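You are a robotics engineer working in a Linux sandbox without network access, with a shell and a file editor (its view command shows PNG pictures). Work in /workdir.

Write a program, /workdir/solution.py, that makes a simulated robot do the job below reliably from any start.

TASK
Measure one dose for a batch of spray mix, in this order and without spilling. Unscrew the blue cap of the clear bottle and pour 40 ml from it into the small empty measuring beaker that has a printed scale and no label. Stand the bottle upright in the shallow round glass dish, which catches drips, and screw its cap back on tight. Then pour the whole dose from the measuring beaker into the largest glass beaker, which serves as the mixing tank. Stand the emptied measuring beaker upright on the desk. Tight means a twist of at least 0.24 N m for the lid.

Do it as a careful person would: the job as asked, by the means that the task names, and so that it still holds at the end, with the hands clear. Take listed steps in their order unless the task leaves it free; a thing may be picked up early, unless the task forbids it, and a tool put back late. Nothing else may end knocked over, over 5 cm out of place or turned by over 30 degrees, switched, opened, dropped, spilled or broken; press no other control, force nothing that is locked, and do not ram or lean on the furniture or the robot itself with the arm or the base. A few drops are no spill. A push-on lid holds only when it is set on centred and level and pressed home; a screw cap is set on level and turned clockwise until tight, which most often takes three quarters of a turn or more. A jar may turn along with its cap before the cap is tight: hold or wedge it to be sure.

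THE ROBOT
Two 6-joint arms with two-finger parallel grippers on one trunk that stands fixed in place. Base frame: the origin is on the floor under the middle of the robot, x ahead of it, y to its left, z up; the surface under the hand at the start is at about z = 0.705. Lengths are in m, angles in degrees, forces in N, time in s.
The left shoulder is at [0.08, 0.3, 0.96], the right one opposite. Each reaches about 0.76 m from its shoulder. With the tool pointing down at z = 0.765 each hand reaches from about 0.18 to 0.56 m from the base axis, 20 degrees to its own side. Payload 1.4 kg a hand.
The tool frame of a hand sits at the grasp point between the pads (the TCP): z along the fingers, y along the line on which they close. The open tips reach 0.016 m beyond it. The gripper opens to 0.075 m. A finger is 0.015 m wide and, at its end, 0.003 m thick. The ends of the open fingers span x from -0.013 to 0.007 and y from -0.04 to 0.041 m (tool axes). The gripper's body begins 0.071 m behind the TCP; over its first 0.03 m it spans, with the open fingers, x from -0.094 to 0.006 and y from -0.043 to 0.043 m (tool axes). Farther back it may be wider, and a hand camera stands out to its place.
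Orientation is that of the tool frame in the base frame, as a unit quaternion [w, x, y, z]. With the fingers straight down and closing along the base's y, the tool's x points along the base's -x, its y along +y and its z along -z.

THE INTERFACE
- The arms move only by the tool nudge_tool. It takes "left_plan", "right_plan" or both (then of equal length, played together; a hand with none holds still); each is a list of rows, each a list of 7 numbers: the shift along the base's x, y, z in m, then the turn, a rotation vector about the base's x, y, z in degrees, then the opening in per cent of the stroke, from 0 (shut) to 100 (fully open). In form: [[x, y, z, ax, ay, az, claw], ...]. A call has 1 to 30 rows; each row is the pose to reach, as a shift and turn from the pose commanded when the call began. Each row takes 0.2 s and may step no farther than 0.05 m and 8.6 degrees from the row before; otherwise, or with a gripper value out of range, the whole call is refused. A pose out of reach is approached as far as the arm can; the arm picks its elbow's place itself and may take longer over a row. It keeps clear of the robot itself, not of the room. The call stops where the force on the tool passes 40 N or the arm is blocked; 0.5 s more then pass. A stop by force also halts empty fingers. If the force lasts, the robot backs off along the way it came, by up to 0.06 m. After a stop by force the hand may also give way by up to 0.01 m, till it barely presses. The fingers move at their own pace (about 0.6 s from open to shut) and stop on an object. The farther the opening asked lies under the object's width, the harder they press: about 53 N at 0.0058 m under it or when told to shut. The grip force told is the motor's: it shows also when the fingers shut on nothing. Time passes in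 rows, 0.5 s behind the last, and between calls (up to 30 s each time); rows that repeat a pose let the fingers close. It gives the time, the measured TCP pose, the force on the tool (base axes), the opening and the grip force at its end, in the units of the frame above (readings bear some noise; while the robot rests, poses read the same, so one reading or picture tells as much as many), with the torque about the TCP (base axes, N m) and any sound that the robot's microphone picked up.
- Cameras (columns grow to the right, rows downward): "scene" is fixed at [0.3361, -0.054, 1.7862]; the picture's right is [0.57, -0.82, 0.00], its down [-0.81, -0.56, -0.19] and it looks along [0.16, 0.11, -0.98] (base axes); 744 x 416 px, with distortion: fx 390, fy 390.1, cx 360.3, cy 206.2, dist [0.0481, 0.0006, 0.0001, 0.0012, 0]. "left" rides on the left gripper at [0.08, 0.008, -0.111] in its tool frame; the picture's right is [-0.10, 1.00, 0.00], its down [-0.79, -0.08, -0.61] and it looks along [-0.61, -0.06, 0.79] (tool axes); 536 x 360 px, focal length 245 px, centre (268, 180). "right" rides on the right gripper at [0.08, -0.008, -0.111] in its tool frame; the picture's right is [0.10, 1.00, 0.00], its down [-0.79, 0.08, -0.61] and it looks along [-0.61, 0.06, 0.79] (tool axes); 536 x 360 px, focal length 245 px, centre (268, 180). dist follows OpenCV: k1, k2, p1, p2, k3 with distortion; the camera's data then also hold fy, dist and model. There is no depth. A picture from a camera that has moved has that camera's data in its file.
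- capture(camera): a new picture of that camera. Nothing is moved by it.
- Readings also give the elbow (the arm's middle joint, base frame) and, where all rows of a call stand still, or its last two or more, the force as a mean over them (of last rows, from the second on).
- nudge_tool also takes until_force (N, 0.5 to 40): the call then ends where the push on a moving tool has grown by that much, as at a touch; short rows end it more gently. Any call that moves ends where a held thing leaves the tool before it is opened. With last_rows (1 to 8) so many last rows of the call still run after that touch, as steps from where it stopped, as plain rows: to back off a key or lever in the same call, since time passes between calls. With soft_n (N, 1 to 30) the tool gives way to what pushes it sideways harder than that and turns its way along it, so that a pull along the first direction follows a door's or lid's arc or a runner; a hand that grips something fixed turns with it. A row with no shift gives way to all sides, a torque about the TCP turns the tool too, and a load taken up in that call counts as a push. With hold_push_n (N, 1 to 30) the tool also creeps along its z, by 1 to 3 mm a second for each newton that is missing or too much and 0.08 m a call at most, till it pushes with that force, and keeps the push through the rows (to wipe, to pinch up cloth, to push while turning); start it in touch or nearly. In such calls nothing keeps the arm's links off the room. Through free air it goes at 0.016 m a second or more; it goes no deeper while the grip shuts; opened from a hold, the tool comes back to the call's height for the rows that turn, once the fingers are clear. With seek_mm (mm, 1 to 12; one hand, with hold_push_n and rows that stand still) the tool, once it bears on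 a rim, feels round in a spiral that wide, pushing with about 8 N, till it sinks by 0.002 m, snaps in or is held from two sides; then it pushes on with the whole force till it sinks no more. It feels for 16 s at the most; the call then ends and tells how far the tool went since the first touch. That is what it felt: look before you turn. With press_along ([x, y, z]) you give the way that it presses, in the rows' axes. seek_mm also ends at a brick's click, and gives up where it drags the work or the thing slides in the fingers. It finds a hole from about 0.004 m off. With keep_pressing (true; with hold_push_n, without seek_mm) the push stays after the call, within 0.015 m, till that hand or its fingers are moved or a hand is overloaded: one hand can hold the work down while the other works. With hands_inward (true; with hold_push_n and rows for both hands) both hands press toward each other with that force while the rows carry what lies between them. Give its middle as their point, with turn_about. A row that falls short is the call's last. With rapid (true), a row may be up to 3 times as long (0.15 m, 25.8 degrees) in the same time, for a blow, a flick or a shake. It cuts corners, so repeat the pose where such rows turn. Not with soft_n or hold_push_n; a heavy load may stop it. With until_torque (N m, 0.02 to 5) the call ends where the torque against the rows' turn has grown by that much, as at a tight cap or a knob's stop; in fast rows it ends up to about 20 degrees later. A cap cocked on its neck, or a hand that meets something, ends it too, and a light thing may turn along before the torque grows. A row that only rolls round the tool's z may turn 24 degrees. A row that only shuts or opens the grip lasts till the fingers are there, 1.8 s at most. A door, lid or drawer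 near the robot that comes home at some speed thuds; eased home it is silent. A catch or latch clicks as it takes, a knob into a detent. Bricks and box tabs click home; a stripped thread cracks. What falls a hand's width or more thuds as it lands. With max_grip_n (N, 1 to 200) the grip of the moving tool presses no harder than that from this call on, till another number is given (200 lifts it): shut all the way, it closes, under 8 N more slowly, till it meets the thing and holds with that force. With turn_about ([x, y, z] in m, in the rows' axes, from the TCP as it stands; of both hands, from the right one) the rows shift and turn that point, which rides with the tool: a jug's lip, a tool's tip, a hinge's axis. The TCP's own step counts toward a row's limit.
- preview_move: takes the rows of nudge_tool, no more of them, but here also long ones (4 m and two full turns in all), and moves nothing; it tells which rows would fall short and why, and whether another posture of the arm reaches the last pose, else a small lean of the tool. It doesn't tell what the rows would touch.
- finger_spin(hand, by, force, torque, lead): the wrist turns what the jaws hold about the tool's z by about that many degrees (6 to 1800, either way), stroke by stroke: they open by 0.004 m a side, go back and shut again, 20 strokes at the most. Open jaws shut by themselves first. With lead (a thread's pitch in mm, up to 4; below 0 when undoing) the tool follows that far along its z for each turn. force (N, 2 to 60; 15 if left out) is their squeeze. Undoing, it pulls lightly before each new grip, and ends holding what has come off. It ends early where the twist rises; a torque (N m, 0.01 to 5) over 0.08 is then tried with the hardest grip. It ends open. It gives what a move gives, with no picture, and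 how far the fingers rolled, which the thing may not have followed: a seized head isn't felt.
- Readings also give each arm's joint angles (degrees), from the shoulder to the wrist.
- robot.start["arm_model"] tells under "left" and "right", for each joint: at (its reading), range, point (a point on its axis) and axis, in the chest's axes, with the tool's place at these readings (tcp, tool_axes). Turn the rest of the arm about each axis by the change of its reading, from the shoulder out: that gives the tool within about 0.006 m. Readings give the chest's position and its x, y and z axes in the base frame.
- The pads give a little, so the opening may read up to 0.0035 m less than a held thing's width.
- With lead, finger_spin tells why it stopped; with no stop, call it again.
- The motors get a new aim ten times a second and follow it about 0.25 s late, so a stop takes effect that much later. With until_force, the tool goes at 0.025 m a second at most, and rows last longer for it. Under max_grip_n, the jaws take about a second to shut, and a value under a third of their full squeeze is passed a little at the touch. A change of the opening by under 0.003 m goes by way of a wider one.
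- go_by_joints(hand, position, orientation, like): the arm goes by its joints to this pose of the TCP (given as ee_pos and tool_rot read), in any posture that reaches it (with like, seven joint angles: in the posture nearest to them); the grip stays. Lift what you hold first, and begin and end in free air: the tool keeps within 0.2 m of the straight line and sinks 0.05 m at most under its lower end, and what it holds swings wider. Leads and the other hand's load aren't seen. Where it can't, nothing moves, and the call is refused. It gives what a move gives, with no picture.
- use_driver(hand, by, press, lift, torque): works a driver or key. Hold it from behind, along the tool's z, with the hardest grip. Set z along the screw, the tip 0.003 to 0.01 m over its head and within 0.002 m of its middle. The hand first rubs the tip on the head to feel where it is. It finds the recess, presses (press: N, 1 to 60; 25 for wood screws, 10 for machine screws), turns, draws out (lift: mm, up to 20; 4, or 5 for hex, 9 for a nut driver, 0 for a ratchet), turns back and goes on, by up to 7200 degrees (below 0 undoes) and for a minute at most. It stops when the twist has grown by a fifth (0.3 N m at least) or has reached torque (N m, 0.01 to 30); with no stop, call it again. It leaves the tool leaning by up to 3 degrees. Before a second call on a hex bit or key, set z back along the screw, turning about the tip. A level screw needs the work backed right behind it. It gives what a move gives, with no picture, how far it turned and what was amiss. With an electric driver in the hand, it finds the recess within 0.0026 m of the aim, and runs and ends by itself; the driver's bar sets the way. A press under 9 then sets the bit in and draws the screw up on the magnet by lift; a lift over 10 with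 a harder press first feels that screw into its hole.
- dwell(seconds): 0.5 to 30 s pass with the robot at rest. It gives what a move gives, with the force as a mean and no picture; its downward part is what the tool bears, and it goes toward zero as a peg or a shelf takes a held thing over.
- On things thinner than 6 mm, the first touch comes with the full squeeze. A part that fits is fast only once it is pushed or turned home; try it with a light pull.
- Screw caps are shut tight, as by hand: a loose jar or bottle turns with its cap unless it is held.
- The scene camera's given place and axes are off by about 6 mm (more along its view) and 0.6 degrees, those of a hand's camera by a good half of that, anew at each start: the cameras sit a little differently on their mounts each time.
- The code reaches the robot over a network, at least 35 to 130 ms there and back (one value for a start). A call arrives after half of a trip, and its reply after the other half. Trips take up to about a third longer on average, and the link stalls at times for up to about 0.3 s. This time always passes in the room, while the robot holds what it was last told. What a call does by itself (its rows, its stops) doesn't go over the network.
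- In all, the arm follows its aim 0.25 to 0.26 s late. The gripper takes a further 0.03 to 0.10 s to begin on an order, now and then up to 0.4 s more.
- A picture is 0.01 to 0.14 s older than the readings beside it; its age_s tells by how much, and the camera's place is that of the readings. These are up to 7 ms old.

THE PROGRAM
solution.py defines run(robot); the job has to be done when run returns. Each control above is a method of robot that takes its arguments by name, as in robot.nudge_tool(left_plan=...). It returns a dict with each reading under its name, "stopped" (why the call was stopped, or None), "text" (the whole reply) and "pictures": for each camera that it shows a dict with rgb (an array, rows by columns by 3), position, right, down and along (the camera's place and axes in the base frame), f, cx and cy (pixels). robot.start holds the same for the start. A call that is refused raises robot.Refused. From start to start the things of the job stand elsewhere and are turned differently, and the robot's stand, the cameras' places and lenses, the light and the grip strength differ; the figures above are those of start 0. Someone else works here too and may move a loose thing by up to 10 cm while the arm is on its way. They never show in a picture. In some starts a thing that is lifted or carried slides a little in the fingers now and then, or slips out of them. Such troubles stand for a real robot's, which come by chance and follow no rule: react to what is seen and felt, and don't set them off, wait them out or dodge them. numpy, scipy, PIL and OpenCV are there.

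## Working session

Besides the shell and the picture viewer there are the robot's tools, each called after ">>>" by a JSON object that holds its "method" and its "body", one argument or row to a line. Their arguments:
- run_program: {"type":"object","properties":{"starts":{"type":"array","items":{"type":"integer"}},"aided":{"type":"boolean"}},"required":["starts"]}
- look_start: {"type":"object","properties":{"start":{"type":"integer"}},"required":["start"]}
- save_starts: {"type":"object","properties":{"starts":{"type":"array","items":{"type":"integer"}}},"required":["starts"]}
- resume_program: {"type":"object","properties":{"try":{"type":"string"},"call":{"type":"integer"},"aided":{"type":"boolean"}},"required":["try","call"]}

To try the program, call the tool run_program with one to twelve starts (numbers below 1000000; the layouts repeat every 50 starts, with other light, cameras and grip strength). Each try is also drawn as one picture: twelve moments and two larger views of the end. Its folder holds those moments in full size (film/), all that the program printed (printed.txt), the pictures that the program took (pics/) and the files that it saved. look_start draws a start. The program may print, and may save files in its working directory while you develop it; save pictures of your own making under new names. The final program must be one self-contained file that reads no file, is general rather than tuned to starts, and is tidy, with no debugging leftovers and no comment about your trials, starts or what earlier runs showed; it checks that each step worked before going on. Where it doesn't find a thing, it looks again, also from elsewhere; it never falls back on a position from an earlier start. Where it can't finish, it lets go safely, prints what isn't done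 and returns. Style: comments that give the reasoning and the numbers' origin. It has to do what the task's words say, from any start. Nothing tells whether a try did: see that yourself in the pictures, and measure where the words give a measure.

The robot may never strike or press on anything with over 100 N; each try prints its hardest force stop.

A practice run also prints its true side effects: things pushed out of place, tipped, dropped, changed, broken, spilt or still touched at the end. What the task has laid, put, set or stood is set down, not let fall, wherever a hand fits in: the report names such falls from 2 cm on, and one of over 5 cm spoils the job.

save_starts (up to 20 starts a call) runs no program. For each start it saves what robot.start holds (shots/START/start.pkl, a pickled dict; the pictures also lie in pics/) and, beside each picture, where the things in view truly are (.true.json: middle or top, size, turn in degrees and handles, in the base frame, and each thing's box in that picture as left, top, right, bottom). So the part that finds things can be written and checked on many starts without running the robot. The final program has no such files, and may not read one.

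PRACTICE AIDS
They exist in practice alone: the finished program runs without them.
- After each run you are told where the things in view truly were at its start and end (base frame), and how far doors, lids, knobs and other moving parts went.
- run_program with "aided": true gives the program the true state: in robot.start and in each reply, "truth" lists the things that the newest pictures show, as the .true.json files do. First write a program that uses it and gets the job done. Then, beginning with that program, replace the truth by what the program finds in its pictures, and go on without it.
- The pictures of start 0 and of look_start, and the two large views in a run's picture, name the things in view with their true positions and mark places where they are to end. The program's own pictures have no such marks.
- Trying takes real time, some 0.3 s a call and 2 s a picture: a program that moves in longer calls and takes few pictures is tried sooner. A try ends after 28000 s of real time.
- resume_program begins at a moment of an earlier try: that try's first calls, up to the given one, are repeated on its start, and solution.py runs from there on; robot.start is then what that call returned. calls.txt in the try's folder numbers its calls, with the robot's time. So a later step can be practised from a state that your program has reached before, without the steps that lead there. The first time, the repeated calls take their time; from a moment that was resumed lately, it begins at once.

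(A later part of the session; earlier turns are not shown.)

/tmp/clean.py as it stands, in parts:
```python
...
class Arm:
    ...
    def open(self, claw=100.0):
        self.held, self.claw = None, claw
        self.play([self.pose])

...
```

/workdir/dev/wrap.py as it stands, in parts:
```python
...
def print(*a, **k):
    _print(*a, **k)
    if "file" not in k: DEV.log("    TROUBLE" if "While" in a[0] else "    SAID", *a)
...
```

>>> {"method": "run_program", "body": {
  "starts": [600,601,602,603,604,605,606,607,608,609,610,611]
}}

```text
start 600: the program ran to its end; ended at 378 s after 328 calls; force stops 0; side effects: none; picture: runs/032_start600/film.png
truly, at the start (base frame, m): working methanol bottle middle [0.432, -0.111, 0.771], turned 156.0 degrees; one hundred millilitre beaker middle [0.45, -0.02, 0.741], turned -90.0 degrees; petri dish middle [0.538, -0.164, 0.712], turned 2.0 degrees; large beaker middle [0.352, 0.159, 0.768], turned 11.0 degrees; preparation desk middle [0.7, 0.325, 0.354], turned -90.0 degrees; lid middle [0.432, -0.111, 0.833], turned 156.0 degrees; white bench wipe middle [0.644, 0.318, 0.708], its own corners [[0.57, 0.386, 0.708], [0.576, 0.249, 0.71], [0.714, 0.25, 0.708], [0.707, 0.388, 0.71]], 100% lying open; red-capped sample vial middle [0.62, 0.17, 0.725], turned -110.0 degrees; blank data disc middle [0.66, -0.25, 0.706], turned -107.0 degrees; green-capped standard vial middle [0.62, 0.13, 0.725], turned -101.0 degrees; sample vial middle [0.66, 0.17, 0.725], turned -72.0 degrees; sample vial middle [0.66, 0.15, 0.725], turned -85.0 degrees; white-capped blank vial middle [0.62, 0.09, 0.725], turned -74.0 degrees; solvent beaker middle [0.63, 0.52, 0.741], turned -90.0 degrees; sample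 vial middle [0.66, 0.13, 0.725], turned -98.0 degrees; vial rack of the day middle [0.64, 0.1, 0.714], turned -90.0 degrees
truly, at the end (base frame, m): working methanol bottle middle [0.538, -0.155, 0.775], turned 143.0 degrees; one hundred millilitre beaker middle [0.455, -0.022, 0.741], turned -91.0 degrees; petri dish middle [0.534, -0.15, 0.712], turned 0.0 degrees; large beaker middle [0.353, 0.16, 0.768], turned 11.0 degrees; preparation desk middle [0.7, 0.325, 0.354], turned -90.0 degrees; lid middle [0.538, -0.155, 0.837], turned 156.0 degrees
truly, parts that move: timer min key slides from 0 (shut) to 2 (open) mm: -0 at the start, -0 to -0 on the way, -0 at the end; timer start key slides from 0 (shut) to 2 (open) mm: -0 at the start, -0 to -0 on the way, -0 at the end; timer clear key slides from 0 (shut) to 2 (open) mm: -0 at the start, -0 to -0 on the way, -0 at the end
The measuring beaker holds 39.3 ml.
The job is done.

start 601: the program ran to its end; ended at 387 s after 335 calls; force stops 0; side effects: none; picture: runs/032_start601/film.png
truly, at the start (base frame, m): working methanol bottle middle [0.365, -0.266, 0.771], turned 162.0 degrees; one hundred millilitre beaker middle [0.4, -0.07, 0.741], turned -90.0 degrees; petri dish middle [0.47, -0.347, 0.712], turned -99.0 degrees; large beaker middle [0.434, 0.245, 0.768], turned 167.0 degrees; preparation desk middle [0.65, 0.275, 0.354], turned -90.0 degrees; lid middle [0.365, -0.266, 0.833], turned 162.0 degrees; white bench wipe middle [0.594, 0.268, 0.708], its own corners [[0.52, 0.336, 0.708], [0.526, 0.199, 0.71], [0.664, 0.2, 0.708], [0.657, 0.338, 0.71]], 100% lying open; blank data disc middle [0.61, -0.3, 0.706], turned -107.0 degrees; solvent beaker middle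 [0.58, 0.47, 0.741], turned -90.0 degrees; red-capped sample vial middle [0.57, 0.12, 0.725], turned -110.0 degrees; extract beaker middle [0.61, -0.15, 0.735], turned -90.0 degrees; sample vial middle [0.61, 0.12, 0.725], turned -72.0 degrees; green-capped standard vial middle [0.57, 0.08, 0.725], turned -101.0 degrees; sample vial middle [0.61, 0.1, 0.725], turned -85.0 degrees; sample vial middle [0.61, 0.08, 0.725], turned -98.0 degrees; white-capped blank vial middle [0.57, 0.04, 0.725], turned -74.0 degrees
truly, at the end (base frame, m): working methanol bottle middle [0.474, -0.34, 0.775], turned 142.0 degrees; one hundred millilitre beaker middle [0.403, -0.074, 0.741], turned -90.0 degrees; petri dish middle [0.476, -0.334, 0.712], turned -92.0 degrees; large beaker middle [0.434, 0.245, 0.768], turned 167.0 degrees; preparation desk middle [0.65, 0.275, 0.354], turned -90.0 degrees; lid middle [0.474, -0.34, 0.837], turned 140.0 degrees; solvent beaker middle [0.58, 0.47, 0.741], turned -90.0 degrees
truly, parts that move: timer min key slides from 0 (shut) to 2 (open) mm: -0 at the start, -0 to -0 on the way, -0 at the end; timer clear key slides from 0 (shut) to 2 (open) mm: -0 at the start, -0 to -0 on the way, -0 at the end; timer start key slides from 0 (shut) to 2 (open) mm: -0 at the start, -0 to -0 on the way, -0 at the end; sniffer switch turns from -7 (shut) to 7 (open) degrees: -7 at the start, -7 to -7 on the way, -7 at the end
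The measuring beaker holds 38.5 ml.
The job is done.

start 602: the program ran to its end; ended at 357 s after 293 calls; force stops 0; side effects: none; picture: runs/032_start602/film.png
truly, at the start (base frame, m): working methanol bottle middle [0.377, -0.258, 0.771], turned 0.0 degrees; one hundred millilitre beaker middle [0.45, -0.02, 0.741], turned -90.0 degrees; petri dish middle [0.518, -0.196, 0.712], turned -40.0 degrees; large beaker middle [0.373, 0.081, 0.768], turned 91.0 degrees; preparation desk middle [0.7, 0.325, 0.354], turned -90.0 degrees; lid middle [0.377, -0.258, 0.833], turned 0.0 degrees; red-capped sample vial middle [0.62, 0.17, 0.725], turned -110.0 degrees; white bench wipe middle [0.644, 0.318, 0.708], its own corners [[0.57, 0.386, 0.708], [0.576, 0.249, 0.71], [0.714, 0.25, 0.708], [0.707, 0.388, 0.71]], 100% lying open; blank data disc middle [0.66, -0.25, 0.706], turned -107.0 degrees; green-capped standard vial middle [0.62, 0.13, 0.725], turned -101.0 degrees; sample vial middle [0.66, 0.17, 0.725], turned -72.0 degrees; sample vial middle [0.66, 0.15, 0.725], turned -85.0 degrees; white-capped blank vial middle [0.62, 0.09, 0.725], turned -74.0 degrees; sample vial middle [0.66, 0.13, 0.725], turned -98.0 degrees; solvent beaker middle [0.63, 0.52, 0.741], turned -90.0 degrees; vial rack of the day middle [0.64, 0.1, 0.714], turned -90.0 degrees
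truly, at the end (base frame, m): working methanol bottle middle [0.521, -0.189, 0.775], turned 5.0 degrees; one hundred millilitre beaker middle [0.452, -0.022, 0.741], turned -90.0 degrees; petri dish middle [0.515, -0.185, 0.712], turned -35.0 degrees; large beaker middle [0.373, 0.081, 0.768], turned 91.0 degrees; preparation desk middle [0.7, 0.325, 0.354], turned -90.0 degrees; lid middle [0.521, -0.189, 0.837], turned 38.0 degrees
truly, parts that move: sniffer switch turns from -7 (shut) to 7 (open) degrees: -7 at the start, -7 to -7 on the way, -7 at the end; timer clear key slides from 0 (shut) to 2 (open) mm: -0 at the start, -0 to -0 on the way, -0 at the end; timer start key slides from 0 (shut) to 2 (open) mm: -0 at the start, -0 to -0 on the way, -0 at the end; timer min key slides from 0 (shut) to 2 (open) mm: -0 at the start, -0 to -0 on the way, -0 at the end; label print key slides from 0 (shut) to 2 (open) mm: -0 at the start, -0 to -0 on the way, -0 at the end; label printer switch turns from -7 (shut) to 7 (open) degrees: -7 at the start, -7 to -7 on the way, -7 at the end
The measuring beaker holds 39.8 ml.
The job is done.

start 603: the program ran to its end; ended at 397 s after 329 calls; force stops 0; side effects: none; picture: runs/032_start603/film.png
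truly, at the start (base frame, m): working methanol bottle middle [0.353, -0.15, 0.771], turned 88.0 degrees; one hundred millilitre beaker middle [0.45, -0.02, 0.741], turned -90.0 degrees; petri dish middle [0.519, -0.36, 0.712], turned -140.0 degrees; large beaker middle [0.411, 0.226, 0.768], turned 62.0 degrees; preparation desk middle [0.7, 0.325, 0.354], turned -90.0 degrees; lid middle [0.353, -0.15, 0.833], turned 88.0 degrees; red-capped sample vial middle [0.62, 0.17, 0.725], turned -110.0 degrees; white bench wipe middle [0.644, 0.318, 0.708], its own corners [[0.57, 0.386, 0.708], [0.576, 0.249, 0.71], [0.714, 0.25, 0.708], [0.707, 0.388, 0.71]], 100% lying open; blank data disc middle [0.66, -0.25, 0.706], turned -107.0 degrees; green-capped standard vial middle [0.62, 0.13, 0.725], turned -101.0 degrees; sample vial middle [0.66, 0.17, 0.725], turned -72.0 degrees; sample vial middle [0.66, 0.15, 0.725], turned -85.0 degrees; white-capped blank vial middle [0.62, 0.09, 0.725], turned -74.0 degrees; sample vial middle [0.66, 0.13, 0.725], turned -98.0 degrees; solvent beaker middle [0.63, 0.52, 0.741], turned -90.0 degrees; vial rack of the day middle [0.64, 0.1, 0.714], turned -90.0 degrees
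truly, at the end (base frame, m): working methanol bottle middle [0.524, -0.351, 0.775], turned 47.0 degrees; one hundred millilitre beaker middle [0.454, -0.022, 0.741], turned -81.0 degrees; petri dish middle [0.52, -0.346, 0.712], turned -131.0 degrees; large beaker middle [0.411, 0.226, 0.768], turned 62.0 degrees; preparation desk middle [0.7, 0.325, 0.354], turned -90.0 degrees; lid middle [0.524, -0.351, 0.837], turned 38.0 degrees
truly, parts that move: label print key slides from 0 (shut) to 2 (open) mm: -0 at the start, -0 to -0 on the way, -0 at the end; label printer switch turns from -7 (shut) to 7 (open) degrees: -7 at the start, -7 to -7 on the way, -7 at the end; timer min key slides from 0 (shut) to 2 (open) mm: -0 at the start, -0 to -0 on the way, -0 at the end; timer start key slides from 0 (shut) to 2 (open) mm: -0 at the start, -0 to -0 on the way, -0 at the end; timer clear key slides from 0 (shut) to 2 (open) mm: -0 at the start, -0 to -0 on the way, -0 at the end; sniffer switch turns from -7 (shut) to 7 (open) degrees: -7 at the start, -7 to -7 on the way, -7 at the end
The measuring beaker holds 39.5 ml.
The job is done.

start 604: the program ran to its end; ended at 384 s after 308 calls; force stops 0; side effects: none; picture: runs/032_start604/film.png
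truly, at the start (base frame, m): working methanol bottle middle [0.501, -0.131, 0.771], turned -157.0 degrees; one hundred millilitre beaker middle [0.45, -0.02, 0.741], turned -90.0 degrees; petri dish middle [0.523, -0.27, 0.712], turned 101.0 degrees; large beaker middle [0.45, 0.195, 0.768], turned 158.0 degrees; preparation desk middle [0.7, 0.325, 0.354], turned -90.0 degrees; lid middle [0.501, -0.131, 0.833], turned -157.0 degrees; red-capped sample vial middle [0.62, 0.17, 0.725], turned -110.0 degrees; white bench wipe middle [0.644, 0.318, 0.708], its own corners [[0.57, 0.386, 0.708], [0.576, 0.249, 0.71], [0.714, 0.25, 0.708], [0.707, 0.388, 0.71]], 100% lying open; blank data disc middle [0.66, -0.25, 0.706], turned -107.0 degrees; green-capped standard vial middle [0.62, 0.13, 0.725], turned -101.0 degrees; sample vial middle [0.66, 0.17, 0.725], turned -72.0 degrees; sample vial middle [0.66, 0.15, 0.725], turned -85.0 degrees; white-capped blank vial middle [0.62, 0.09, 0.725], turned -74.0 degrees; sample vial middle [0.66, 0.13, 0.725], turned -98.0 degrees; solvent beaker middle [0.63, 0.52, 0.741], turned -90.0 degrees; vial rack of the day middle [0.64, 0.1, 0.714], turned -90.0 degrees
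truly, at the end (base frame, m): working methanol bottle middle [0.526, -0.261, 0.775], turned -179.0 degrees; one hundred millilitre beaker middle [0.454, -0.022, 0.741], turned -89.0 degrees; petri dish middle [0.521, -0.257, 0.712], turned 107.0 degrees; large beaker middle [0.45, 0.195, 0.768], turned 158.0 degrees; preparation desk middle [0.7, 0.325, 0.354], turned -90.0 degrees; lid middle [0.526, -0.261, 0.837], turned -141.0 degrees
truly, parts that move: timer min key slides from 0 (shut) to 2 (open) mm: -0 at the start, -0 to -0 on the way, -0 at the end; timer start key slides from 0 (shut) to 2 (open) mm: -0 at the start, -0 to -0 on the way, -0 at the end; timer clear key slides from 0 (shut) to 2 (open) mm: -0 at the start, -0 to -0 on the way, -0 at the end; label print key slides from 0 (shut) to 2 (open) mm: -0 at the start, -0 to -0 on the way, -0 at the end; label printer switch turns from -7 (shut) to 7 (open) degrees: -7 at the start, -7 to -7 on the way, -7 at the end; sniffer switch turns from -7 (shut) to 7 (open) degrees: -7 at the start, -7 to -7 on the way, -7 at the end; syringe plunger slides from 0 (shut) to 40 (open) mm: -0 at the start, -0 to -0 on the way, -0 at the end
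The measuring beaker holds 39.3 ml.
While trying to stand the bottle in the dish: the dish is not under the bottle
While trying to stand the bottle in the dish: the dish is not under the bottle
The job is done.

start 605: the program ran to its end; ended at 391 s after 342 calls; force stops 0; side effects: none; picture: runs/032_start605/film.png
truly, at the start (base frame, m): working methanol bottle middle [0.532, -0.117, 0.771], turned 47.0 degrees; one hundred millilitre beaker middle [0.5, -0.02, 0.741], turned -90.0 degrees; petri dish middle [0.574, -0.282, 0.712], turned -174.0 degrees; large beaker middle [0.529, 0.263, 0.768], turned -75.0 degrees; preparation desk middle [0.75, 0.325, 0.354], turned -90.0 degrees; lid middle [0.532, -0.117, 0.833], turned 47.0 degrees; red-capped sample vial middle [0.67, 0.17, 0.725], turned -110.0 degrees; white bench wipe middle [0.694, 0.318, 0.708], its own corners [[0.62, 0.386, 0.708], [0.626, 0.249, 0.71], [0.764, 0.25, 0.708], [0.757, 0.388, 0.71]], 100% lying open; green-capped standard vial middle [0.67, 0.13, 0.725], turned -101.0 degrees; blank data disc middle [0.71, -0.25, 0.706], turned -107.0 degrees; sample vial middle [0.71, 0.17, 0.725], turned -72.0 degrees; white-capped blank vial middle [0.67, 0.09, 0.725], turned -74.0 degrees; sample vial middle [0.71, 0.15, 0.725], turned -85.0 degrees; solvent beaker middle [0.68, 0.52, 0.741], turned -90.0 degrees; sample vial middle [0.71, 0.13, 0.725], turned -98.0 degrees; vial rack of the day middle [0.69, 0.1, 0.714], turned -90.0 degrees
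truly, at the end (base frame, m): working methanol bottle middle [0.57, -0.276, 0.775], turned 27.0 degrees; one hundred millilitre beaker middle [0.501, -0.021, 0.741], turned -93.0 degrees; petri dish middle [0.564, -0.272, 0.712], turned -177.0 degrees; large beaker middle [0.529, 0.263, 0.768], turned -75.0 degrees; preparation desk middle [0.75, 0.325, 0.354], turned -90.0 degrees; lid middle [0.57, -0.276, 0.837], turned 38.0 degrees
truly, parts that move: timer min key slides from 0 (shut) to 2 (open) mm: -0 at the start, -0 to -0 on the way, -0 at the end; timer clear key slides from 0 (shut) to 2 (open) mm: -0 at the start, -0 to -0 on the way, -0 at the end; timer start key slides from 0 (shut) to 2 (open) mm: -0 at the start, -0 to -0 on the way, -0 at the end
The measuring beaker holds 41.2 ml.
The job is done.

start 606: the program ran to its end; ended at 374 s after 315 calls; force stops 0; side effects: none; picture: runs/032_start606/film.png
truly, at the start (base frame, m): working methanol bottle middle [0.331, -0.131, 0.771], turned 158.0 degrees; one hundred millilitre beaker middle [0.45, -0.02, 0.741], turned -90.0 degrees; petri dish middle [0.491, -0.339, 0.712], turned -107.0 degrees; large beaker middle [0.368, 0.189, 0.768], turned 97.0 degrees; preparation desk middle [0.7, 0.325, 0.354], turned -90.0 degrees; lid middle [0.331, -0.131, 0.833], turned 158.0 degrees; white bench wipe middle [0.644, 0.318, 0.708], its own corners [[0.57, 0.386, 0.708], [0.576, 0.249, 0.71], [0.714, 0.25, 0.708], [0.707, 0.388, 0.71]], 100% lying open; red-capped sample vial middle [0.62, 0.17, 0.725], turned -110.0 degrees; blank data disc middle [0.66, -0.25, 0.706], turned -107.0 degrees; green-capped standard vial middle [0.62, 0.13, 0.725], turned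 -101.0 degrees; sample vial middle [0.66, 0.17, 0.725], turned -72.0 degrees; sample vial middle [0.66, 0.15, 0.725], turned -85.0 degrees; white-capped blank vial middle [0.62, 0.09, 0.725], turned -74.0 degrees; solvent beaker middle [0.63, 0.52, 0.741], turned -90.0 degrees; sample vial middle [0.66, 0.13, 0.725], turned -98.0 degrees; vial rack of the day middle [0.64, 0.1, 0.714], turned -90.0 degrees
truly, at the end (base frame, m): working methanol bottle middle [0.492, -0.33, 0.775], turned 120.0 degrees; one hundred millilitre beaker middle [0.45, -0.025, 0.741], turned -90.0 degrees; petri dish middle [0.494, -0.325, 0.712], turned -106.0 degrees; large beaker middle [0.368, 0.189, 0.768], turned 97.0 degrees; preparation desk middle [0.7, 0.325, 0.354], turned -90.0 degrees; lid middle [0.492, -0.33, 0.837], turned 153.0 degrees
truly, parts that move: timer start key slides from 0 (shut) to 2 (open) mm: -0 at the start, -0 to -0 on the way, -0 at the end; timer min key slides from 0 (shut) to 2 (open) mm: -0 at the start, -0 to -0 on the way, -0 at the end; timer clear key slides from 0 (shut) to 2 (open) mm: -0 at the start, -0 to -0 on the way, -0 at the end; sniffer switch turns from -7 (shut) to 7 (open) degrees: -7 at the start, -7 to -7 on the way, -7 at the end
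The measuring beaker holds 40.1 ml.
The job is done.

start 607: the program ran to its end; ended at 351 s after 291 calls; force stops 0; side effects: none; picture: runs/032_start607/film.png
truly, at the start (base frame, m): working methanol bottle middle [0.38, -0.157, 0.771], turned -118.0 degrees; one hundred millilitre beaker middle [0.45, -0.02, 0.741], turned -90.0 degrees; petri dish middle [0.423, -0.32, 0.712], turned -28.0 degrees; large beaker middle [0.512, 0.293, 0.768], turned -79.0 degrees; preparation desk middle [0.7, 0.325, 0.354], turned -90.0 degrees; lid middle [0.38, -0.157, 0.833], turned -118.0 degrees; white bench wipe middle [0.644, 0.318, 0.708], its own corners [[0.57, 0.386, 0.708], [0.576, 0.249, 0.71], [0.714, 0.25, 0.708], [0.707, 0.388, 0.71]], 100% lying open; red-capped sample vial middle [0.62, 0.17, 0.725], turned -110.0 degrees; blank data disc middle [0.66, -0.25, 0.706], turned -107.0 degrees; green-capped standard vial middle [0.62, 0.13, 0.725], turned -101.0 degrees; sample vial middle [0.66, 0.17, 0.725], turned -72.0 degrees; sample vial middle [0.66, 0.15, 0.725], turned -85.0 degrees; white-capped blank vial middle [0.62, 0.09, 0.725], turned -74.0 degrees; solvent beaker middle [0.63, 0.52, 0.741], turned -90.0 degrees; sample vial middle [0.66, 0.13, 0.725], turned -98.0 degrees; vial rack of the day middle [0.64, 0.1, 0.714], turned -90.0 degrees
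truly, at the end (base frame, m): working methanol bottle middle [0.422, -0.313, 0.775], turned -133.0 degrees; one hundred millilitre beaker middle [0.453, -0.024, 0.741], turned -90.0 degrees; petri dish middle [0.424, -0.306, 0.712], turned -23.0 degrees; large beaker middle [0.512, 0.293, 0.768], turned -79.0 degrees; preparation desk middle [0.7, 0.325, 0.354], turned -90.0 degrees; lid middle [0.422, -0.313, 0.837], turned -101.0 degrees
truly, parts that move: timer min key slides from 0 (shut) to 2 (open) mm: -0 at the start, -0 to -0 on the way, -0 at the end; timer start key slides from 0 (shut) to 2 (open) mm: -0 at the start, -0 to -0 on the way, -0 at the end; timer clear key slides from 0 (shut) to 2 (open) mm: -0 at the start, -0 to -0 on the way, -0 at the end; sniffer switch turns from -7 (shut) to 7 (open) degrees: -7 at the start, -7 to -7 on the way, -7 at the end
The measuring beaker holds 40.4 ml.
The job is done.

start 608: the program ran to its end; ended at 434 s after 374 calls; force stops 0; side effects: none; picture: runs/032_start608/film.png
truly, at the start (base frame, m): working methanol bottle middle [0.297, -0.239, 0.771], turned 56.0 degrees; one hundred millilitre beaker middle [0.4, 0.03, 0.741], turned -90.0 degrees; petri dish middle [0.452, -0.323, 0.712], turned -136.0 degrees; large beaker middle [0.353, 0.24, 0.768], turned -98.0 degrees; preparation desk middle [0.65, 0.375, 0.354], turned -90.0 degrees; lid middle [0.297, -0.239, 0.833], turned 56.0 degrees; red-capped sample vial middle [0.57, 0.22, 0.725], turned -110.0 degrees; green-capped standard vial middle [0.57, 0.18, 0.725], turned -101.0 degrees; white bench wipe middle [0.594, 0.368, 0.708], its own corners [[0.52, 0.436, 0.708], [0.526, 0.299, 0.71], [0.664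, 0.3, 0.708], [0.657, 0.438, 0.71]], 100% lying open; sample vial middle [0.61, 0.22, 0.725], turned -72.0 degrees; sample vial middle [0.61, 0.2, 0.725], turned -85.0 degrees; white-capped blank vial middle [0.57, 0.14, 0.725], turned -74.0 degrees; sample vial middle [0.61, 0.18, 0.725], turned -98.0 degrees; blank data disc middle [0.61, -0.2, 0.706], turned -107.0 degrees; vial rack of the day middle [0.59, 0.15, 0.714], turned -90.0 degrees; sample vial middle [0.61, 0.14, 0.725], turned -107.0 degrees
truly, at the end (base frame, m): working methanol bottle middle [0.459, -0.311, 0.775], turned 46.0 degrees; one hundred millilitre beaker middle [0.405, 0.061, 0.741], turned -40.0 degrees; petri dish middle [0.457, -0.304, 0.712], turned -129.0 degrees; large beaker middle [0.353, 0.24, 0.768], turned -98.0 degrees; preparation desk middle [0.65, 0.375, 0.354], turned -90.0 degrees; lid middle [0.459, -0.311, 0.837], turned 60.0 degrees; white chromatograph oven door middle [0.307, -0.803, 0.957], turned to 0.0 degrees (shut 0.0, open 100.0)
truly, parts that move: white chromatograph oven door turns from 0 (shut) to 100 (open) degrees: 0 at the start, 0 to 0 on the way, 0 at the end; sniffer switch turns from -7 (shut) to 7 (open) degrees: -7 at the start, -7 to -7 on the way, -7 at the end; timer start key slides from 0 (shut) to 2 (open) mm: -0 at the start, -0 to -0 on the way, -0 at the end; timer min key slides from 0 (shut) to 2 (open) mm: -0 at the start, -0 to -0 on the way, -0 at the end; timer clear key slides from 0 (shut) to 2 (open) mm: -0 at the start, -0 to -0 on the way, -0 at the end
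The measuring beaker holds 40.9 ml.
While trying to pour the dose into the tank: the beaker slipped out of the left hand
The job is done.

start 609: the program ran to its end; ended at 393 s after 320 calls; force stops 0; side effects: none; picture: runs/032_start609/film.png
truly, at the start (base frame, m): working methanol bottle middle [0.446, -0.286, 0.771], turned -3.0 degrees; one hundred millilitre beaker middle [0.5, -0.07, 0.741], turned -90.0 degrees; petri dish middle [0.62, -0.172, 0.712], turned -101.0 degrees; large beaker middle [0.414, 0.041, 0.768], turned 176.0 degrees; preparation desk middle [0.75, 0.275, 0.354], turned -90.0 degrees; lid middle [0.446, -0.286, 0.833], turned -3.0 degrees; white bench wipe middle [0.694, 0.268, 0.708], its own corners [[0.62, 0.336, 0.708], [0.626, 0.199, 0.71], [0.764, 0.2, 0.708], [0.757, 0.338, 0.71]], 100% lying open; blank data disc middle [0.71, -0.3, 0.706], turned -107.0 degrees; red-capped sample vial middle [0.67, 0.12, 0.725], turned -110.0 degrees; extract beaker middle [0.71, -0.15, 0.735], turned -90.0 degrees; green-capped standard vial middle [0.67, 0.08, 0.725], turned -101.0 degrees; sample vial middle [0.71, 0.12, 0.725], turned -72.0 degrees; sample vial middle [0.71, 0.1, 0.725], turned -85.0 degrees; white-capped blank vial middle [0.67, 0.04, 0.725], turned -74.0 degrees; sample vial middle [0.71, 0.08, 0.725], turned -98.0 degrees; vial rack of the day middle [0.69, 0.05, 0.714], turned -90.0 degrees
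truly, at the end (base frame, m): working methanol bottle middle [0.622, -0.164, 0.775], turned 1.0 degrees; one hundred millilitre beaker middle [0.503, -0.071, 0.741], turned -91.0 degrees; petri dish middle [0.615, -0.163, 0.712], turned -96.0 degrees; large beaker middle [0.414, 0.041, 0.768], turned 177.0 degrees; preparation desk middle [0.75, 0.275, 0.354], turned -90.0 degrees
truly, parts that move: sniffer switch turns from -7 (shut) to 7 (open) degrees: -7 at the start, -7 to -7 on the way, -7 at the end; timer clear key slides from 0 (shut) to 2 (open) mm: -0 at the start, -0 to -0 on the way, -0 at the end; timer start key slides from 0 (shut) to 2 (open) mm: -0 at the start, -0 to -0 on the way, -0 at the end; timer min key slides from 0 (shut) to 2 (open) mm: -0 at the start, -0 to -0 on the way, -0 at the end
The measuring beaker holds 39.8 ml.
The job is done.

start 610: the program ran to its end; ended at 389 s after 351 calls; force stops 0; side effects: none; picture: runs/032_start610/film.png
truly, at the start (base frame, m): working methanol bottle middle [0.38, -0.26, 0.771], turned -109.0 degrees; one hundred millilitre beaker middle [0.45, -0.02, 0.741], turned -90.0 degrees; petri dish middle [0.573, -0.115, 0.712], turned -92.0 degrees; large beaker middle [0.372, 0.196, 0.768], turned -63.0 degrees; preparation desk middle [0.7, 0.325, 0.354], turned -90.0 degrees; lid middle [0.38, -0.26, 0.833], turned -109.0 degrees; red-capped sample vial middle [0.62, 0.17, 0.725], turned -110.0 degrees; white bench wipe middle [0.644, 0.318, 0.708], its own corners [[0.57, 0.386, 0.708], [0.576, 0.249, 0.71], [0.714, 0.25, 0.708], [0.707, 0.388, 0.71]], 100% lying open; green-capped standard vial middle [0.62, 0.13, 0.725], turned -101.0 degrees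; blank data disc middle [0.66, -0.25, 0.706], turned -107.0 degrees; sample vial middle [0.66, 0.17, 0.725], turned -72.0 degrees; sample vial middle [0.66, 0.15, 0.725], turned -85.0 degrees; white-capped blank vial middle [0.62, 0.09, 0.725], turned -74.0 degrees; sample vial middle [0.66, 0.13, 0.725], turned -98.0 degrees; solvent beaker middle [0.63, 0.52, 0.741], turned -90.0 degrees; vial rack of the day middle [0.64, 0.1, 0.714], turned -90.0 degrees
truly, at the end (base frame, m): working methanol bottle middle [0.573, -0.113, 0.775], turned -112.0 degrees; one hundred millilitre beaker middle [0.451, -0.022, 0.741], turned -82.0 degrees; petri dish middle [0.566, -0.111, 0.712], turned -88.0 degrees; large beaker middle [0.372, 0.196, 0.768], turned -64.0 degrees; preparation desk middle [0.7, 0.325, 0.354], turned -90.0 degrees
truly, parts that move: sniffer switch turns from -7 (shut) to 7 (open) degrees: -7 at the start, -7 to -7 on the way, -7 at the end; timer clear key slides from 0 (shut) to 2 (open) mm: -0 at the start, -0 to -0 on the way, -0 at the end; timer start key slides from 0 (shut) to 2 (open) mm: -0 at the start, -0 to -0 on the way, -0 at the end; timer min key slides from 0 (shut) to 2 (open) mm: -0 at the start, -0 to -0 on the way, -0 at the end
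The measuring beaker holds 40.8 ml.
The job is done.

start 611: the program ran to its end; ended at 397 s after 309 calls; force stops 0; side effects: none; picture: runs/032_start611/film.png
truly, at the start (base frame, m): working methanol bottle middle [0.387, -0.255, 0.771], turned 115.0 degrees; one hundred millilitre beaker middle [0.45, -0.07, 0.741], turned -90.0 degrees; petri dish middle [0.507, -0.299, 0.712], turned -158.0 degrees; large beaker middle [0.429, 0.184, 0.768], turned 166.0 degrees; preparation desk middle [0.7, 0.275, 0.354], turned -90.0 degrees; lid middle [0.387, -0.255, 0.833], turned 115.0 degrees; white bench wipe middle [0.644, 0.268, 0.708], its own corners [[0.57, 0.336, 0.708], [0.576, 0.199, 0.71], [0.714, 0.2, 0.708], [0.707, 0.338, 0.71]], 100% lying open; blank data disc middle [0.66, -0.3, 0.706], turned -107.0 degrees; solvent beaker middle [0.63, 0.47, 0.741], turned -90.0 degrees; red-capped sample vial middle [0.62, 0.12, 0.725], turned -110.0 degrees; extract beaker middle [0.66, -0.15, 0.735], turned -90.0 degrees; green-capped standard vial middle [0.62, 0.08, 0.725], turned -101.0 degrees; sample vial middle [0.66, 0.12, 0.725], turned -72.0 degrees; sample vial middle [0.66, 0.1, 0.725], turned -85.0 degrees; white-capped blank vial middle [0.62, 0.04, 0.725], turned -74.0 degrees; sample vial middle [0.66, 0.08, 0.725], turned -98.0 degrees
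truly, at the end (base frame, m): working methanol bottle middle [0.508, -0.284, 0.775], turned 110.0 degrees; one hundred millilitre beaker middle [0.453, -0.072, 0.741], turned -89.0 degrees; petri dish middle [0.504, -0.278, 0.712], turned -150.0 degrees; large beaker middle [0.429, 0.184, 0.768], turned 166.0 degrees; preparation desk middle [0.7, 0.275, 0.354], turned -90.0 degrees; lid middle [0.508, -0.284, 0.837], turned 131.0 degrees
truly, parts that move: sniffer switch turns from -7 (shut) to 7 (open) degrees: -7 at the start, -7 to -7 on the way, -7 at the end; timer start key slides from 0 (shut) to 2 (open) mm: -0 at the start, -0 to -0 on the way, -0 at the end; timer clear key slides from 0 (shut) to 2 (open) mm: -0 at the start, -0 to -0 on the way, -0 at the end; timer min key slides from 0 (shut) to 2 (open) mm: -0 at the start, -0 to -0 on the way, -0 at the end
The measuring beaker holds 39.4 ml.
The job is done.
```

```bash
cd /workdir; cmp solution.py dev/clean_032.py && echo same; cat dev/h4.py; ls runs/032_start608 runs/032_start608/film; cat runs/032_start608/printed.txt; ls runs/032_start608/pics | wc -l; ls dev
```

```text
same
import sys,glob,cv2,numpy as np
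ims=[]
for n in sys.argv[1:]:
    im=cv2.imread(sorted(glob.glob('/workdir/runs/%s/film/*.png'%n))[-1])
    im=cv2.resize(im[70:330,190:450],None,fx=1.25,fy=1.25,interpolation=cv2.INTER_CUBIC)
    cv2.putText(im,n,(3,14),0,0.5,(0,0,255),1);ims.append(im)
while len(ims)%4: ims.append(ims[0]*0)
cv2.imwrite('/workdir/pics/z.png',np.vstack([np.hstack(ims[i:i+4]) for i in range(0,len(ims),4)]))
runs/032_start608:
calls.txt
film
film.png
pics
printed.txt
solution.py

runs/032_start608/film:
00_0s.png
01_24s.png
02_46s.png
03_79s.png
04_101s.png
05_121s.png
06_154s.png
07_194s.png
08_241s.png
09_333s.png
10_374s.png
11_434s.png
The measuring beaker holds 40.9 ml.
While trying to pour the dose into the tank: the beaker slipped out of the left hand
The job is done.
206
a.txt
a1.py
a2.py
a3.py
a4.pk
a4.py
a5.pk
a5.py
a6.pk
a6.py
a7.py
a8.py
a9.py
b.txt
b1.py
b2.py
b3.py
b4.py
b5.py
b6.py
base.py
c2.py
c3.py
c4.py
c5.py
c6.py
c7.py
c8.py
clean_026.py
clean_032.py
coll.py
d1.py
d2.py
d3.py
d4.pk
d4.py
d5.py
d6.py
dr.py
ds.py
ds2.py
dv.py
e1.py
e10.py
e11.py
e12.py
e13.py
e2.py
e3.py
e4.py
e5.py
e6.py
e7.py
e8.py
e9.py
f1.py
f2.py
f3.py
f4.py
f5.py
f6.py
f7.py
f8.py
f9.py
g1.py
g2.py
g3.py
gp.py
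h1.py
h2.py
h3.py
h4.py
h5.py
h6.py
hb.py
hb2.py
i1.py
i2.py
i3.py
j1.py
j2.py
j3.py
j4.py
j5.py
j6.py
j7.py
j8.py
j9.py
k1.py
k10.py
k2.py
k3.py
k4.py
k5.py
k6.py
k7.py
k8.py
k9.py
kin.py
lay.pk
lg.sh
m1.py
m2.py
m3.py
m4.py
m_a.txt
m_b.txt
mk.sh
mkscenes.py
mock.py
mont.py
o1.txt
o2.txt
q1.py
q2.py
q3.pk
q3.py
q4.py
q5.py
q6.py
q7.pk
q7.py
r1.py
rec.py
replay.txt
rp.py
s1.py
s2.pk
s2.py
s3.py
s4.py
s5.py
s6.py
s7.py
sc.py
sc2.py
scenes.pk
seen.pk
slip.py
st.py
st2.py
synth.py
t1.py
t10.py
t11.py
t12.py
t13.py
t14.py
t15.py
t16.py
t17.py
t18.py
t19.py
t2.py
t20.py
t21.py
t22.py
t23.py
t24.py
t25.py
t26.py
t27.py
t28.py
t29.py
t3.py
t30.py
t4.py
t5.py
t6.py
t7.py
t8.py
t9.py
tk.py
u.py
u1.py
u2.py
v1.py
v10.py
v11.py
v12.py
v13.py
v2.py
v3.py
v4.py
v5.py
v6.py
v7.py
v8.py
v9.py
vis0.py
vis1.py
vis2.py
vis3.py
vis4.py
wrap.py
xlib.py
```

```bash
cd /workdir; python dev/h4.py 032_start600 032_start601 032_start602 032_start603 032_start604 032_start605 032_start606 032_start607 032_start608 032_start609 032_start610 032_start611; python -c "
from PIL import Image; print(Image.open('pics/z.png').size)"
```

```text
(1300, 975)
```

View /workdir/pics/z.png

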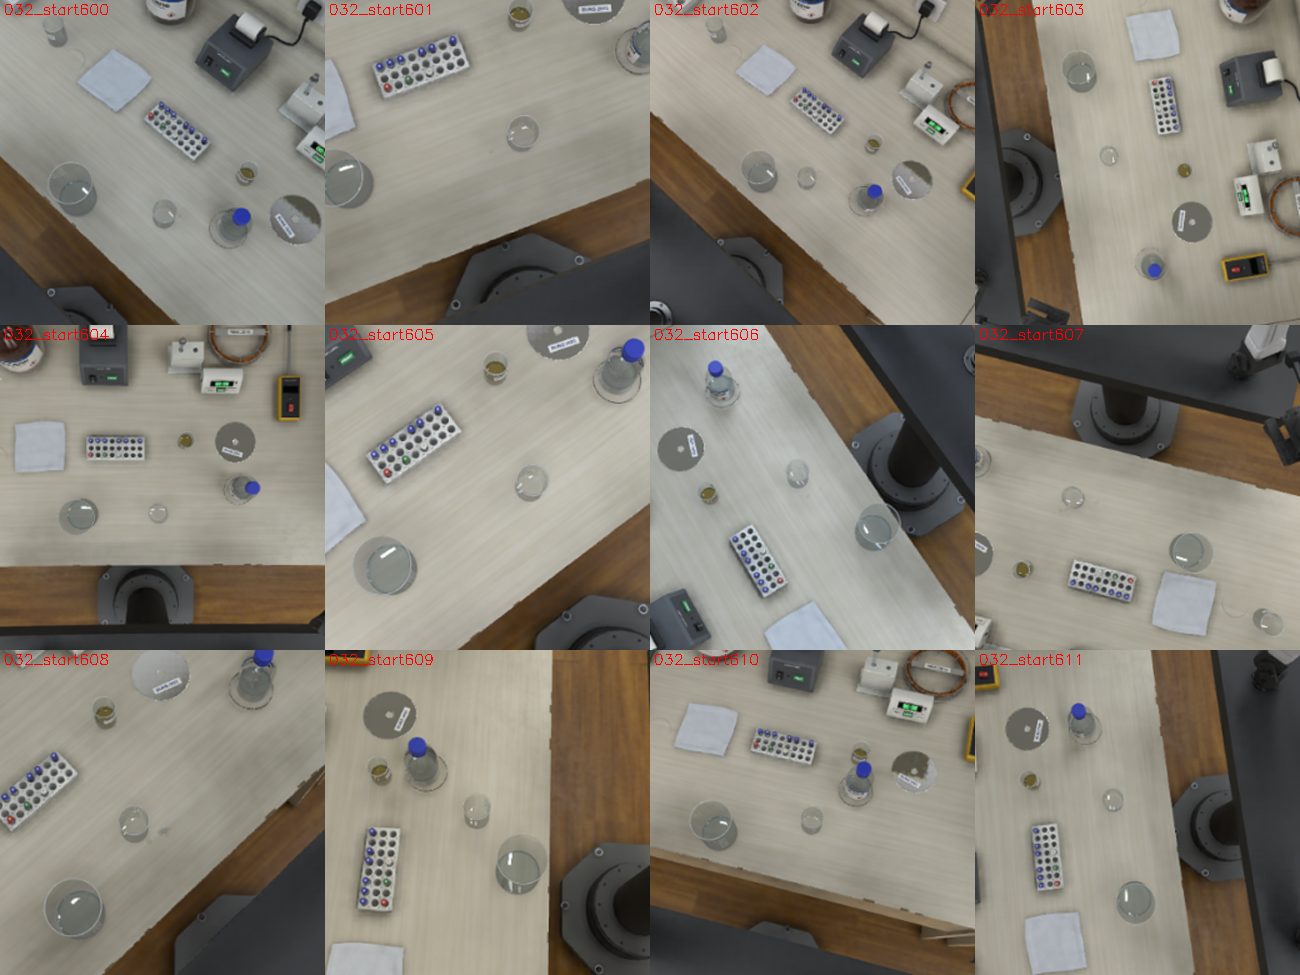

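View /workdir/runs/032_start608/film.png

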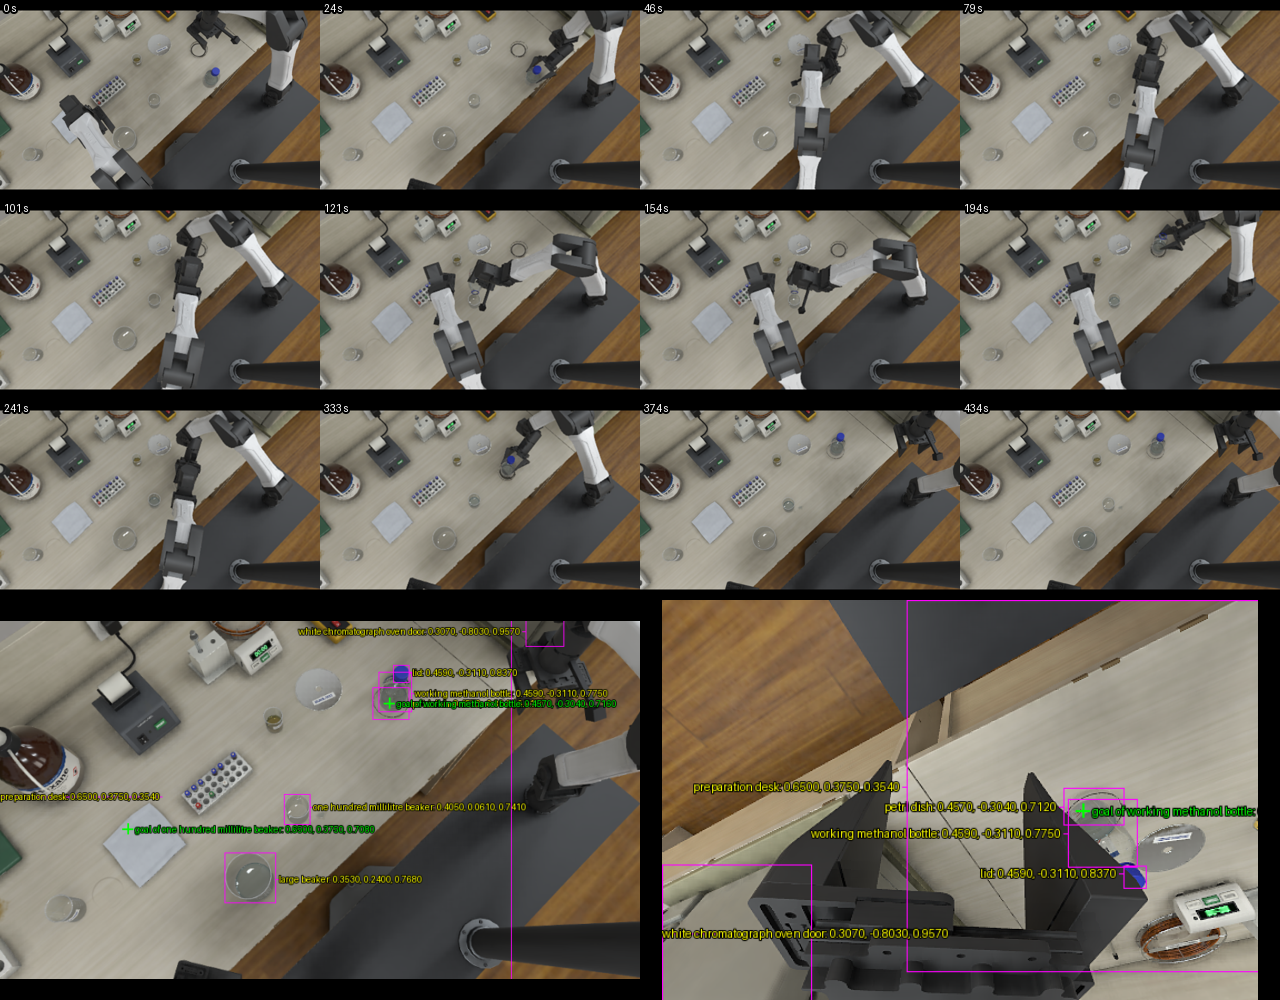

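```bash
cd /workdir; cut -c1-220 runs/032_start608/calls.txt | sed -n '255,375p'
```

```text
255 276.5 s nudge_tool
256 278.5 s nudge_tool
257 279.5 s nudge_tool
258 280.7 s nudge_tool
259 282.2 s nudge_tool
260 282.3 s capture
261 283.2 s nudge_tool
262 284.0 s nudge_tool
263 284.1 s capture
264 284.9 s nudge_tool
265 285.7 s nudge_tool
266 285.8 s capture
267 287.4 s nudge_tool
268 289.4 s nudge_tool
269 290.4 s nudge_tool
270 291.6 s nudge_tool
271 293.0 s nudge_tool
272 293.1 s capture
273 293.9 s nudge_tool
274 294.0 s capture
275 295.6 s nudge_tool
276 298.8 s nudge_tool
277 299.8 s nudge_tool
278 301.0 s nudge_tool
279 302.4 s nudge_tool
280 302.4 s capture
281 303.3 s nudge_tool
282 304.1 s nudge_tool
283 304.2 s capture
284 305.0 s nudge_tool
285 305.1 s capture
286 306.2 s nudge_tool
287 310.5 s nudge_tool
288 311.5 s nudge_tool
289 312.5 s nudge_tool
290 313.5 s nudge_tool
291 313.6 s capture
292 314.8 s nudge_tool
293 316.0 s nudge_tool
294 317.5 s nudge_tool
295 319.1 s nudge_tool
296 320.1 s nudge_tool
297 323.9 s nudge_tool
298 324.7 s nudge_tool
299 325.7 s nudge_tool
300 326.6 s nudge_tool
301 327.4 s nudge_tool
302 327.5 s capture
303 329.0 s nudge_tool
304 329.1 s capture
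305 331.0 s nudge_tool
306 332.8 s nudge_tool
307 334.6 s nudge_tool
308 336.3 s nudge_tool
309 338.2 s nudge_tool
310 339.0 s nudge_tool
311 340.0 s nudge_tool
312 341.0 s nudge_tool
313 342.4 s nudge_tool
314 344.0 s nudge_tool
315 347.4 s nudge_tool
316 347.5 s capture
317 347.8 s capture
318 351.5 s nudge_tool
319 352.8 s nudge_tool
320 352.8 s capture
321 355.6 s nudge_tool
322 356.4 s nudge_tool
323 356.5 s capture
324 358.8 s nudge_tool
325 360.8 s nudge_tool
326 362.2 s nudge_tool
327 363.0 s nudge_tool
328 365.7 s nudge_tool
329 366.9 s nudge_tool
330 368.3 s nudge_tool
331 369.1 s nudge_tool
332 370.0 s nudge_tool
333 370.8 s nudge_tool
334 373.6 s nudge_tool
335 373.7 s capture
336 373.9 s capture
337 377.8 s nudge_tool
338 379.0 s nudge_tool
339 379.1 s capture
340 381.6 s nudge_tool
341 382.4 s nudge_tool
342 382.5 s capture
343 384.7 s nudge_tool
344 386.7 s nudge_tool
345 388.2 s nudge_tool
346 389.0 s nudge_tool
347 393.2 s nudge_tool
348 394.0 s nudge_tool
349 395.2 s nudge_tool
350 395.3 s capture
351 397.6 s nudge_tool
352 398.4 s nudge_tool
353 398.5 s capture
354 401.1 s nudge_tool
355 401.9 s nudge_tool
356 405.7 s nudge_tool
357 407.5 s nudge_tool
358 409.7 s nudge_tool
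359 413.7 s nudge_tool
360 418.1 s nudge_tool
361 419.4 s nudge_tool
362 420.2 s nudge_tool
363 421.0 s nudge_tool
364 421.8 s nudge_tool
365 422.6 s nudge_tool
366 423.5 s nudge_tool
367 424.3 s nudge_tool
368 425.1 s nudge_tool
369 426.1 s nudge_tool
370 427.5 s nudge_tool
371 428.5 s nudge_tool
372 429.9 s nudge_tool
373 430.0 s capture
374 434.3 s nudge_tool
```

```bash
cd /workdir; ls runs/032_start608/pics | grep png | tail -22; grep -n "^def \|^class \|    def " solution.py | sed -n '1,400p' | awk -F: '$1>1380'
```

```text
295_left.png
298_left.png
301_left.png
307_left.png
309_left.png
316_left.png
319_left.png
321_left.png
327_left.png
339_right.png
341_right.png
354_scene.png
355_scene.png
358_left.png
361_left.png
374_scene.png
375_scene.png
378_left.png
381_left.png
390_left.png
393_left.png
414_left.png
1387:    def see_neck(self, view, radius):
1395:    def see_bottle(self, view):
1399:    def stale(self, pose):
1404:    def approach(self, arm, name, plan, see):
1436:    def raise_load(arm):
1440:    def carry(self, arm, spot, heading):
1447:    def put_down(self, arm, surface=DESK):
1451:    def let_go(self, arm):
1459:    def withdraw(self, arm, name):
1472:    def bottle_headings(foot):
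1475:    def bottle_grip(self, heading, height=BOTTLE_GRIP_HEIGHT):
1479:    def take_bottle(self):
1485:        def plan():
1498:    def grip_bottle(self, grip, heading, heights):
1510:    def check_bottle_in_hand(self, standing=False):
1527:    def straighten_bottle(self):
1539:    def cap_grip(cap, heading):
1543:    def slide_stops(start, end, count):
1549:    def plan_stroke(self, spot, sweep, posts, other):
1563:    def find_station(self, here, heading, sliding):
1578:        def room(spot):
1600:    def plan_station(self):
1608:    def see_cap(view, near, radius, axis=UP):
1614:    def grip_cap(self, cap, heading):
1631:    def reach_for_cap(self, heading):
1639:    def twist(self, angle, end, pace=7.5, **options):
1645:    def regrip_cap(self, heading):
1654:    def uncap(self):
1669:    def unscrew(self, first, last):
1681:    def pull_cap(self):
1701:    def seat_cap(self, heading):
1712:        def off_seat(radius):
1752:    def screw_tight(self, first, last, pressed):
1771:    def recap(self):
1795:    def stand_in_dish(self):
1802:        def plan():
1838:    def slide_dish(self, spot, heading):
1850:    def return_dish(self):
1859:    def leave_dish(self, start, home):
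1878:    def plan_pour(self):
1899:        def room(way):
1907:            def view_room(view):
1926:    def pour_dose(self):
1937:        def see(view):
1965:    def beaker_tipped(held, rim, heading, azimuth, tilt):
1972:    def plan_emptying(self, arm, held):
1978:        def room(way):
2002:    def beaker_grip(self, heading, back=0.0, up=0.0):
2006:    def plan_beaker_grip(self, arm):
2011:        def room(heading):
2018:    def beaker_room(self, arm):
2023:    def choose_beaker_arm(self):
2030:    def take_beaker(self):
2052:    def empty_beaker(self):
2058:        def see(view, radius=SHOVE):
2064:        def tipped(*tilts):
2083:    def stand_beaker(self):
2105:    def supposing(self, holding=False, **feet):
2116:    def room_for_work(self, beaker):
2130:    def fetch_beaker(self):
2156:    def fetch_dish(self):
2167:        def poses(roll):
2191:    def long_grip(self, heading, height=BOTTLE_GRIP_HEIGHT):
2196:    def take_far_bottle(self):
2201:        def plan():
2213:    def fetch_bottle(self):
2219:    def push_dish_home(self):
2233:    def draw_back(self):
2252:    def set_aside(self, arm):
2266:    def works(self, name, step):
2276:    def attempt(self, name, step):
2285:    def give_up(self):
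2291:def run(robot):
```

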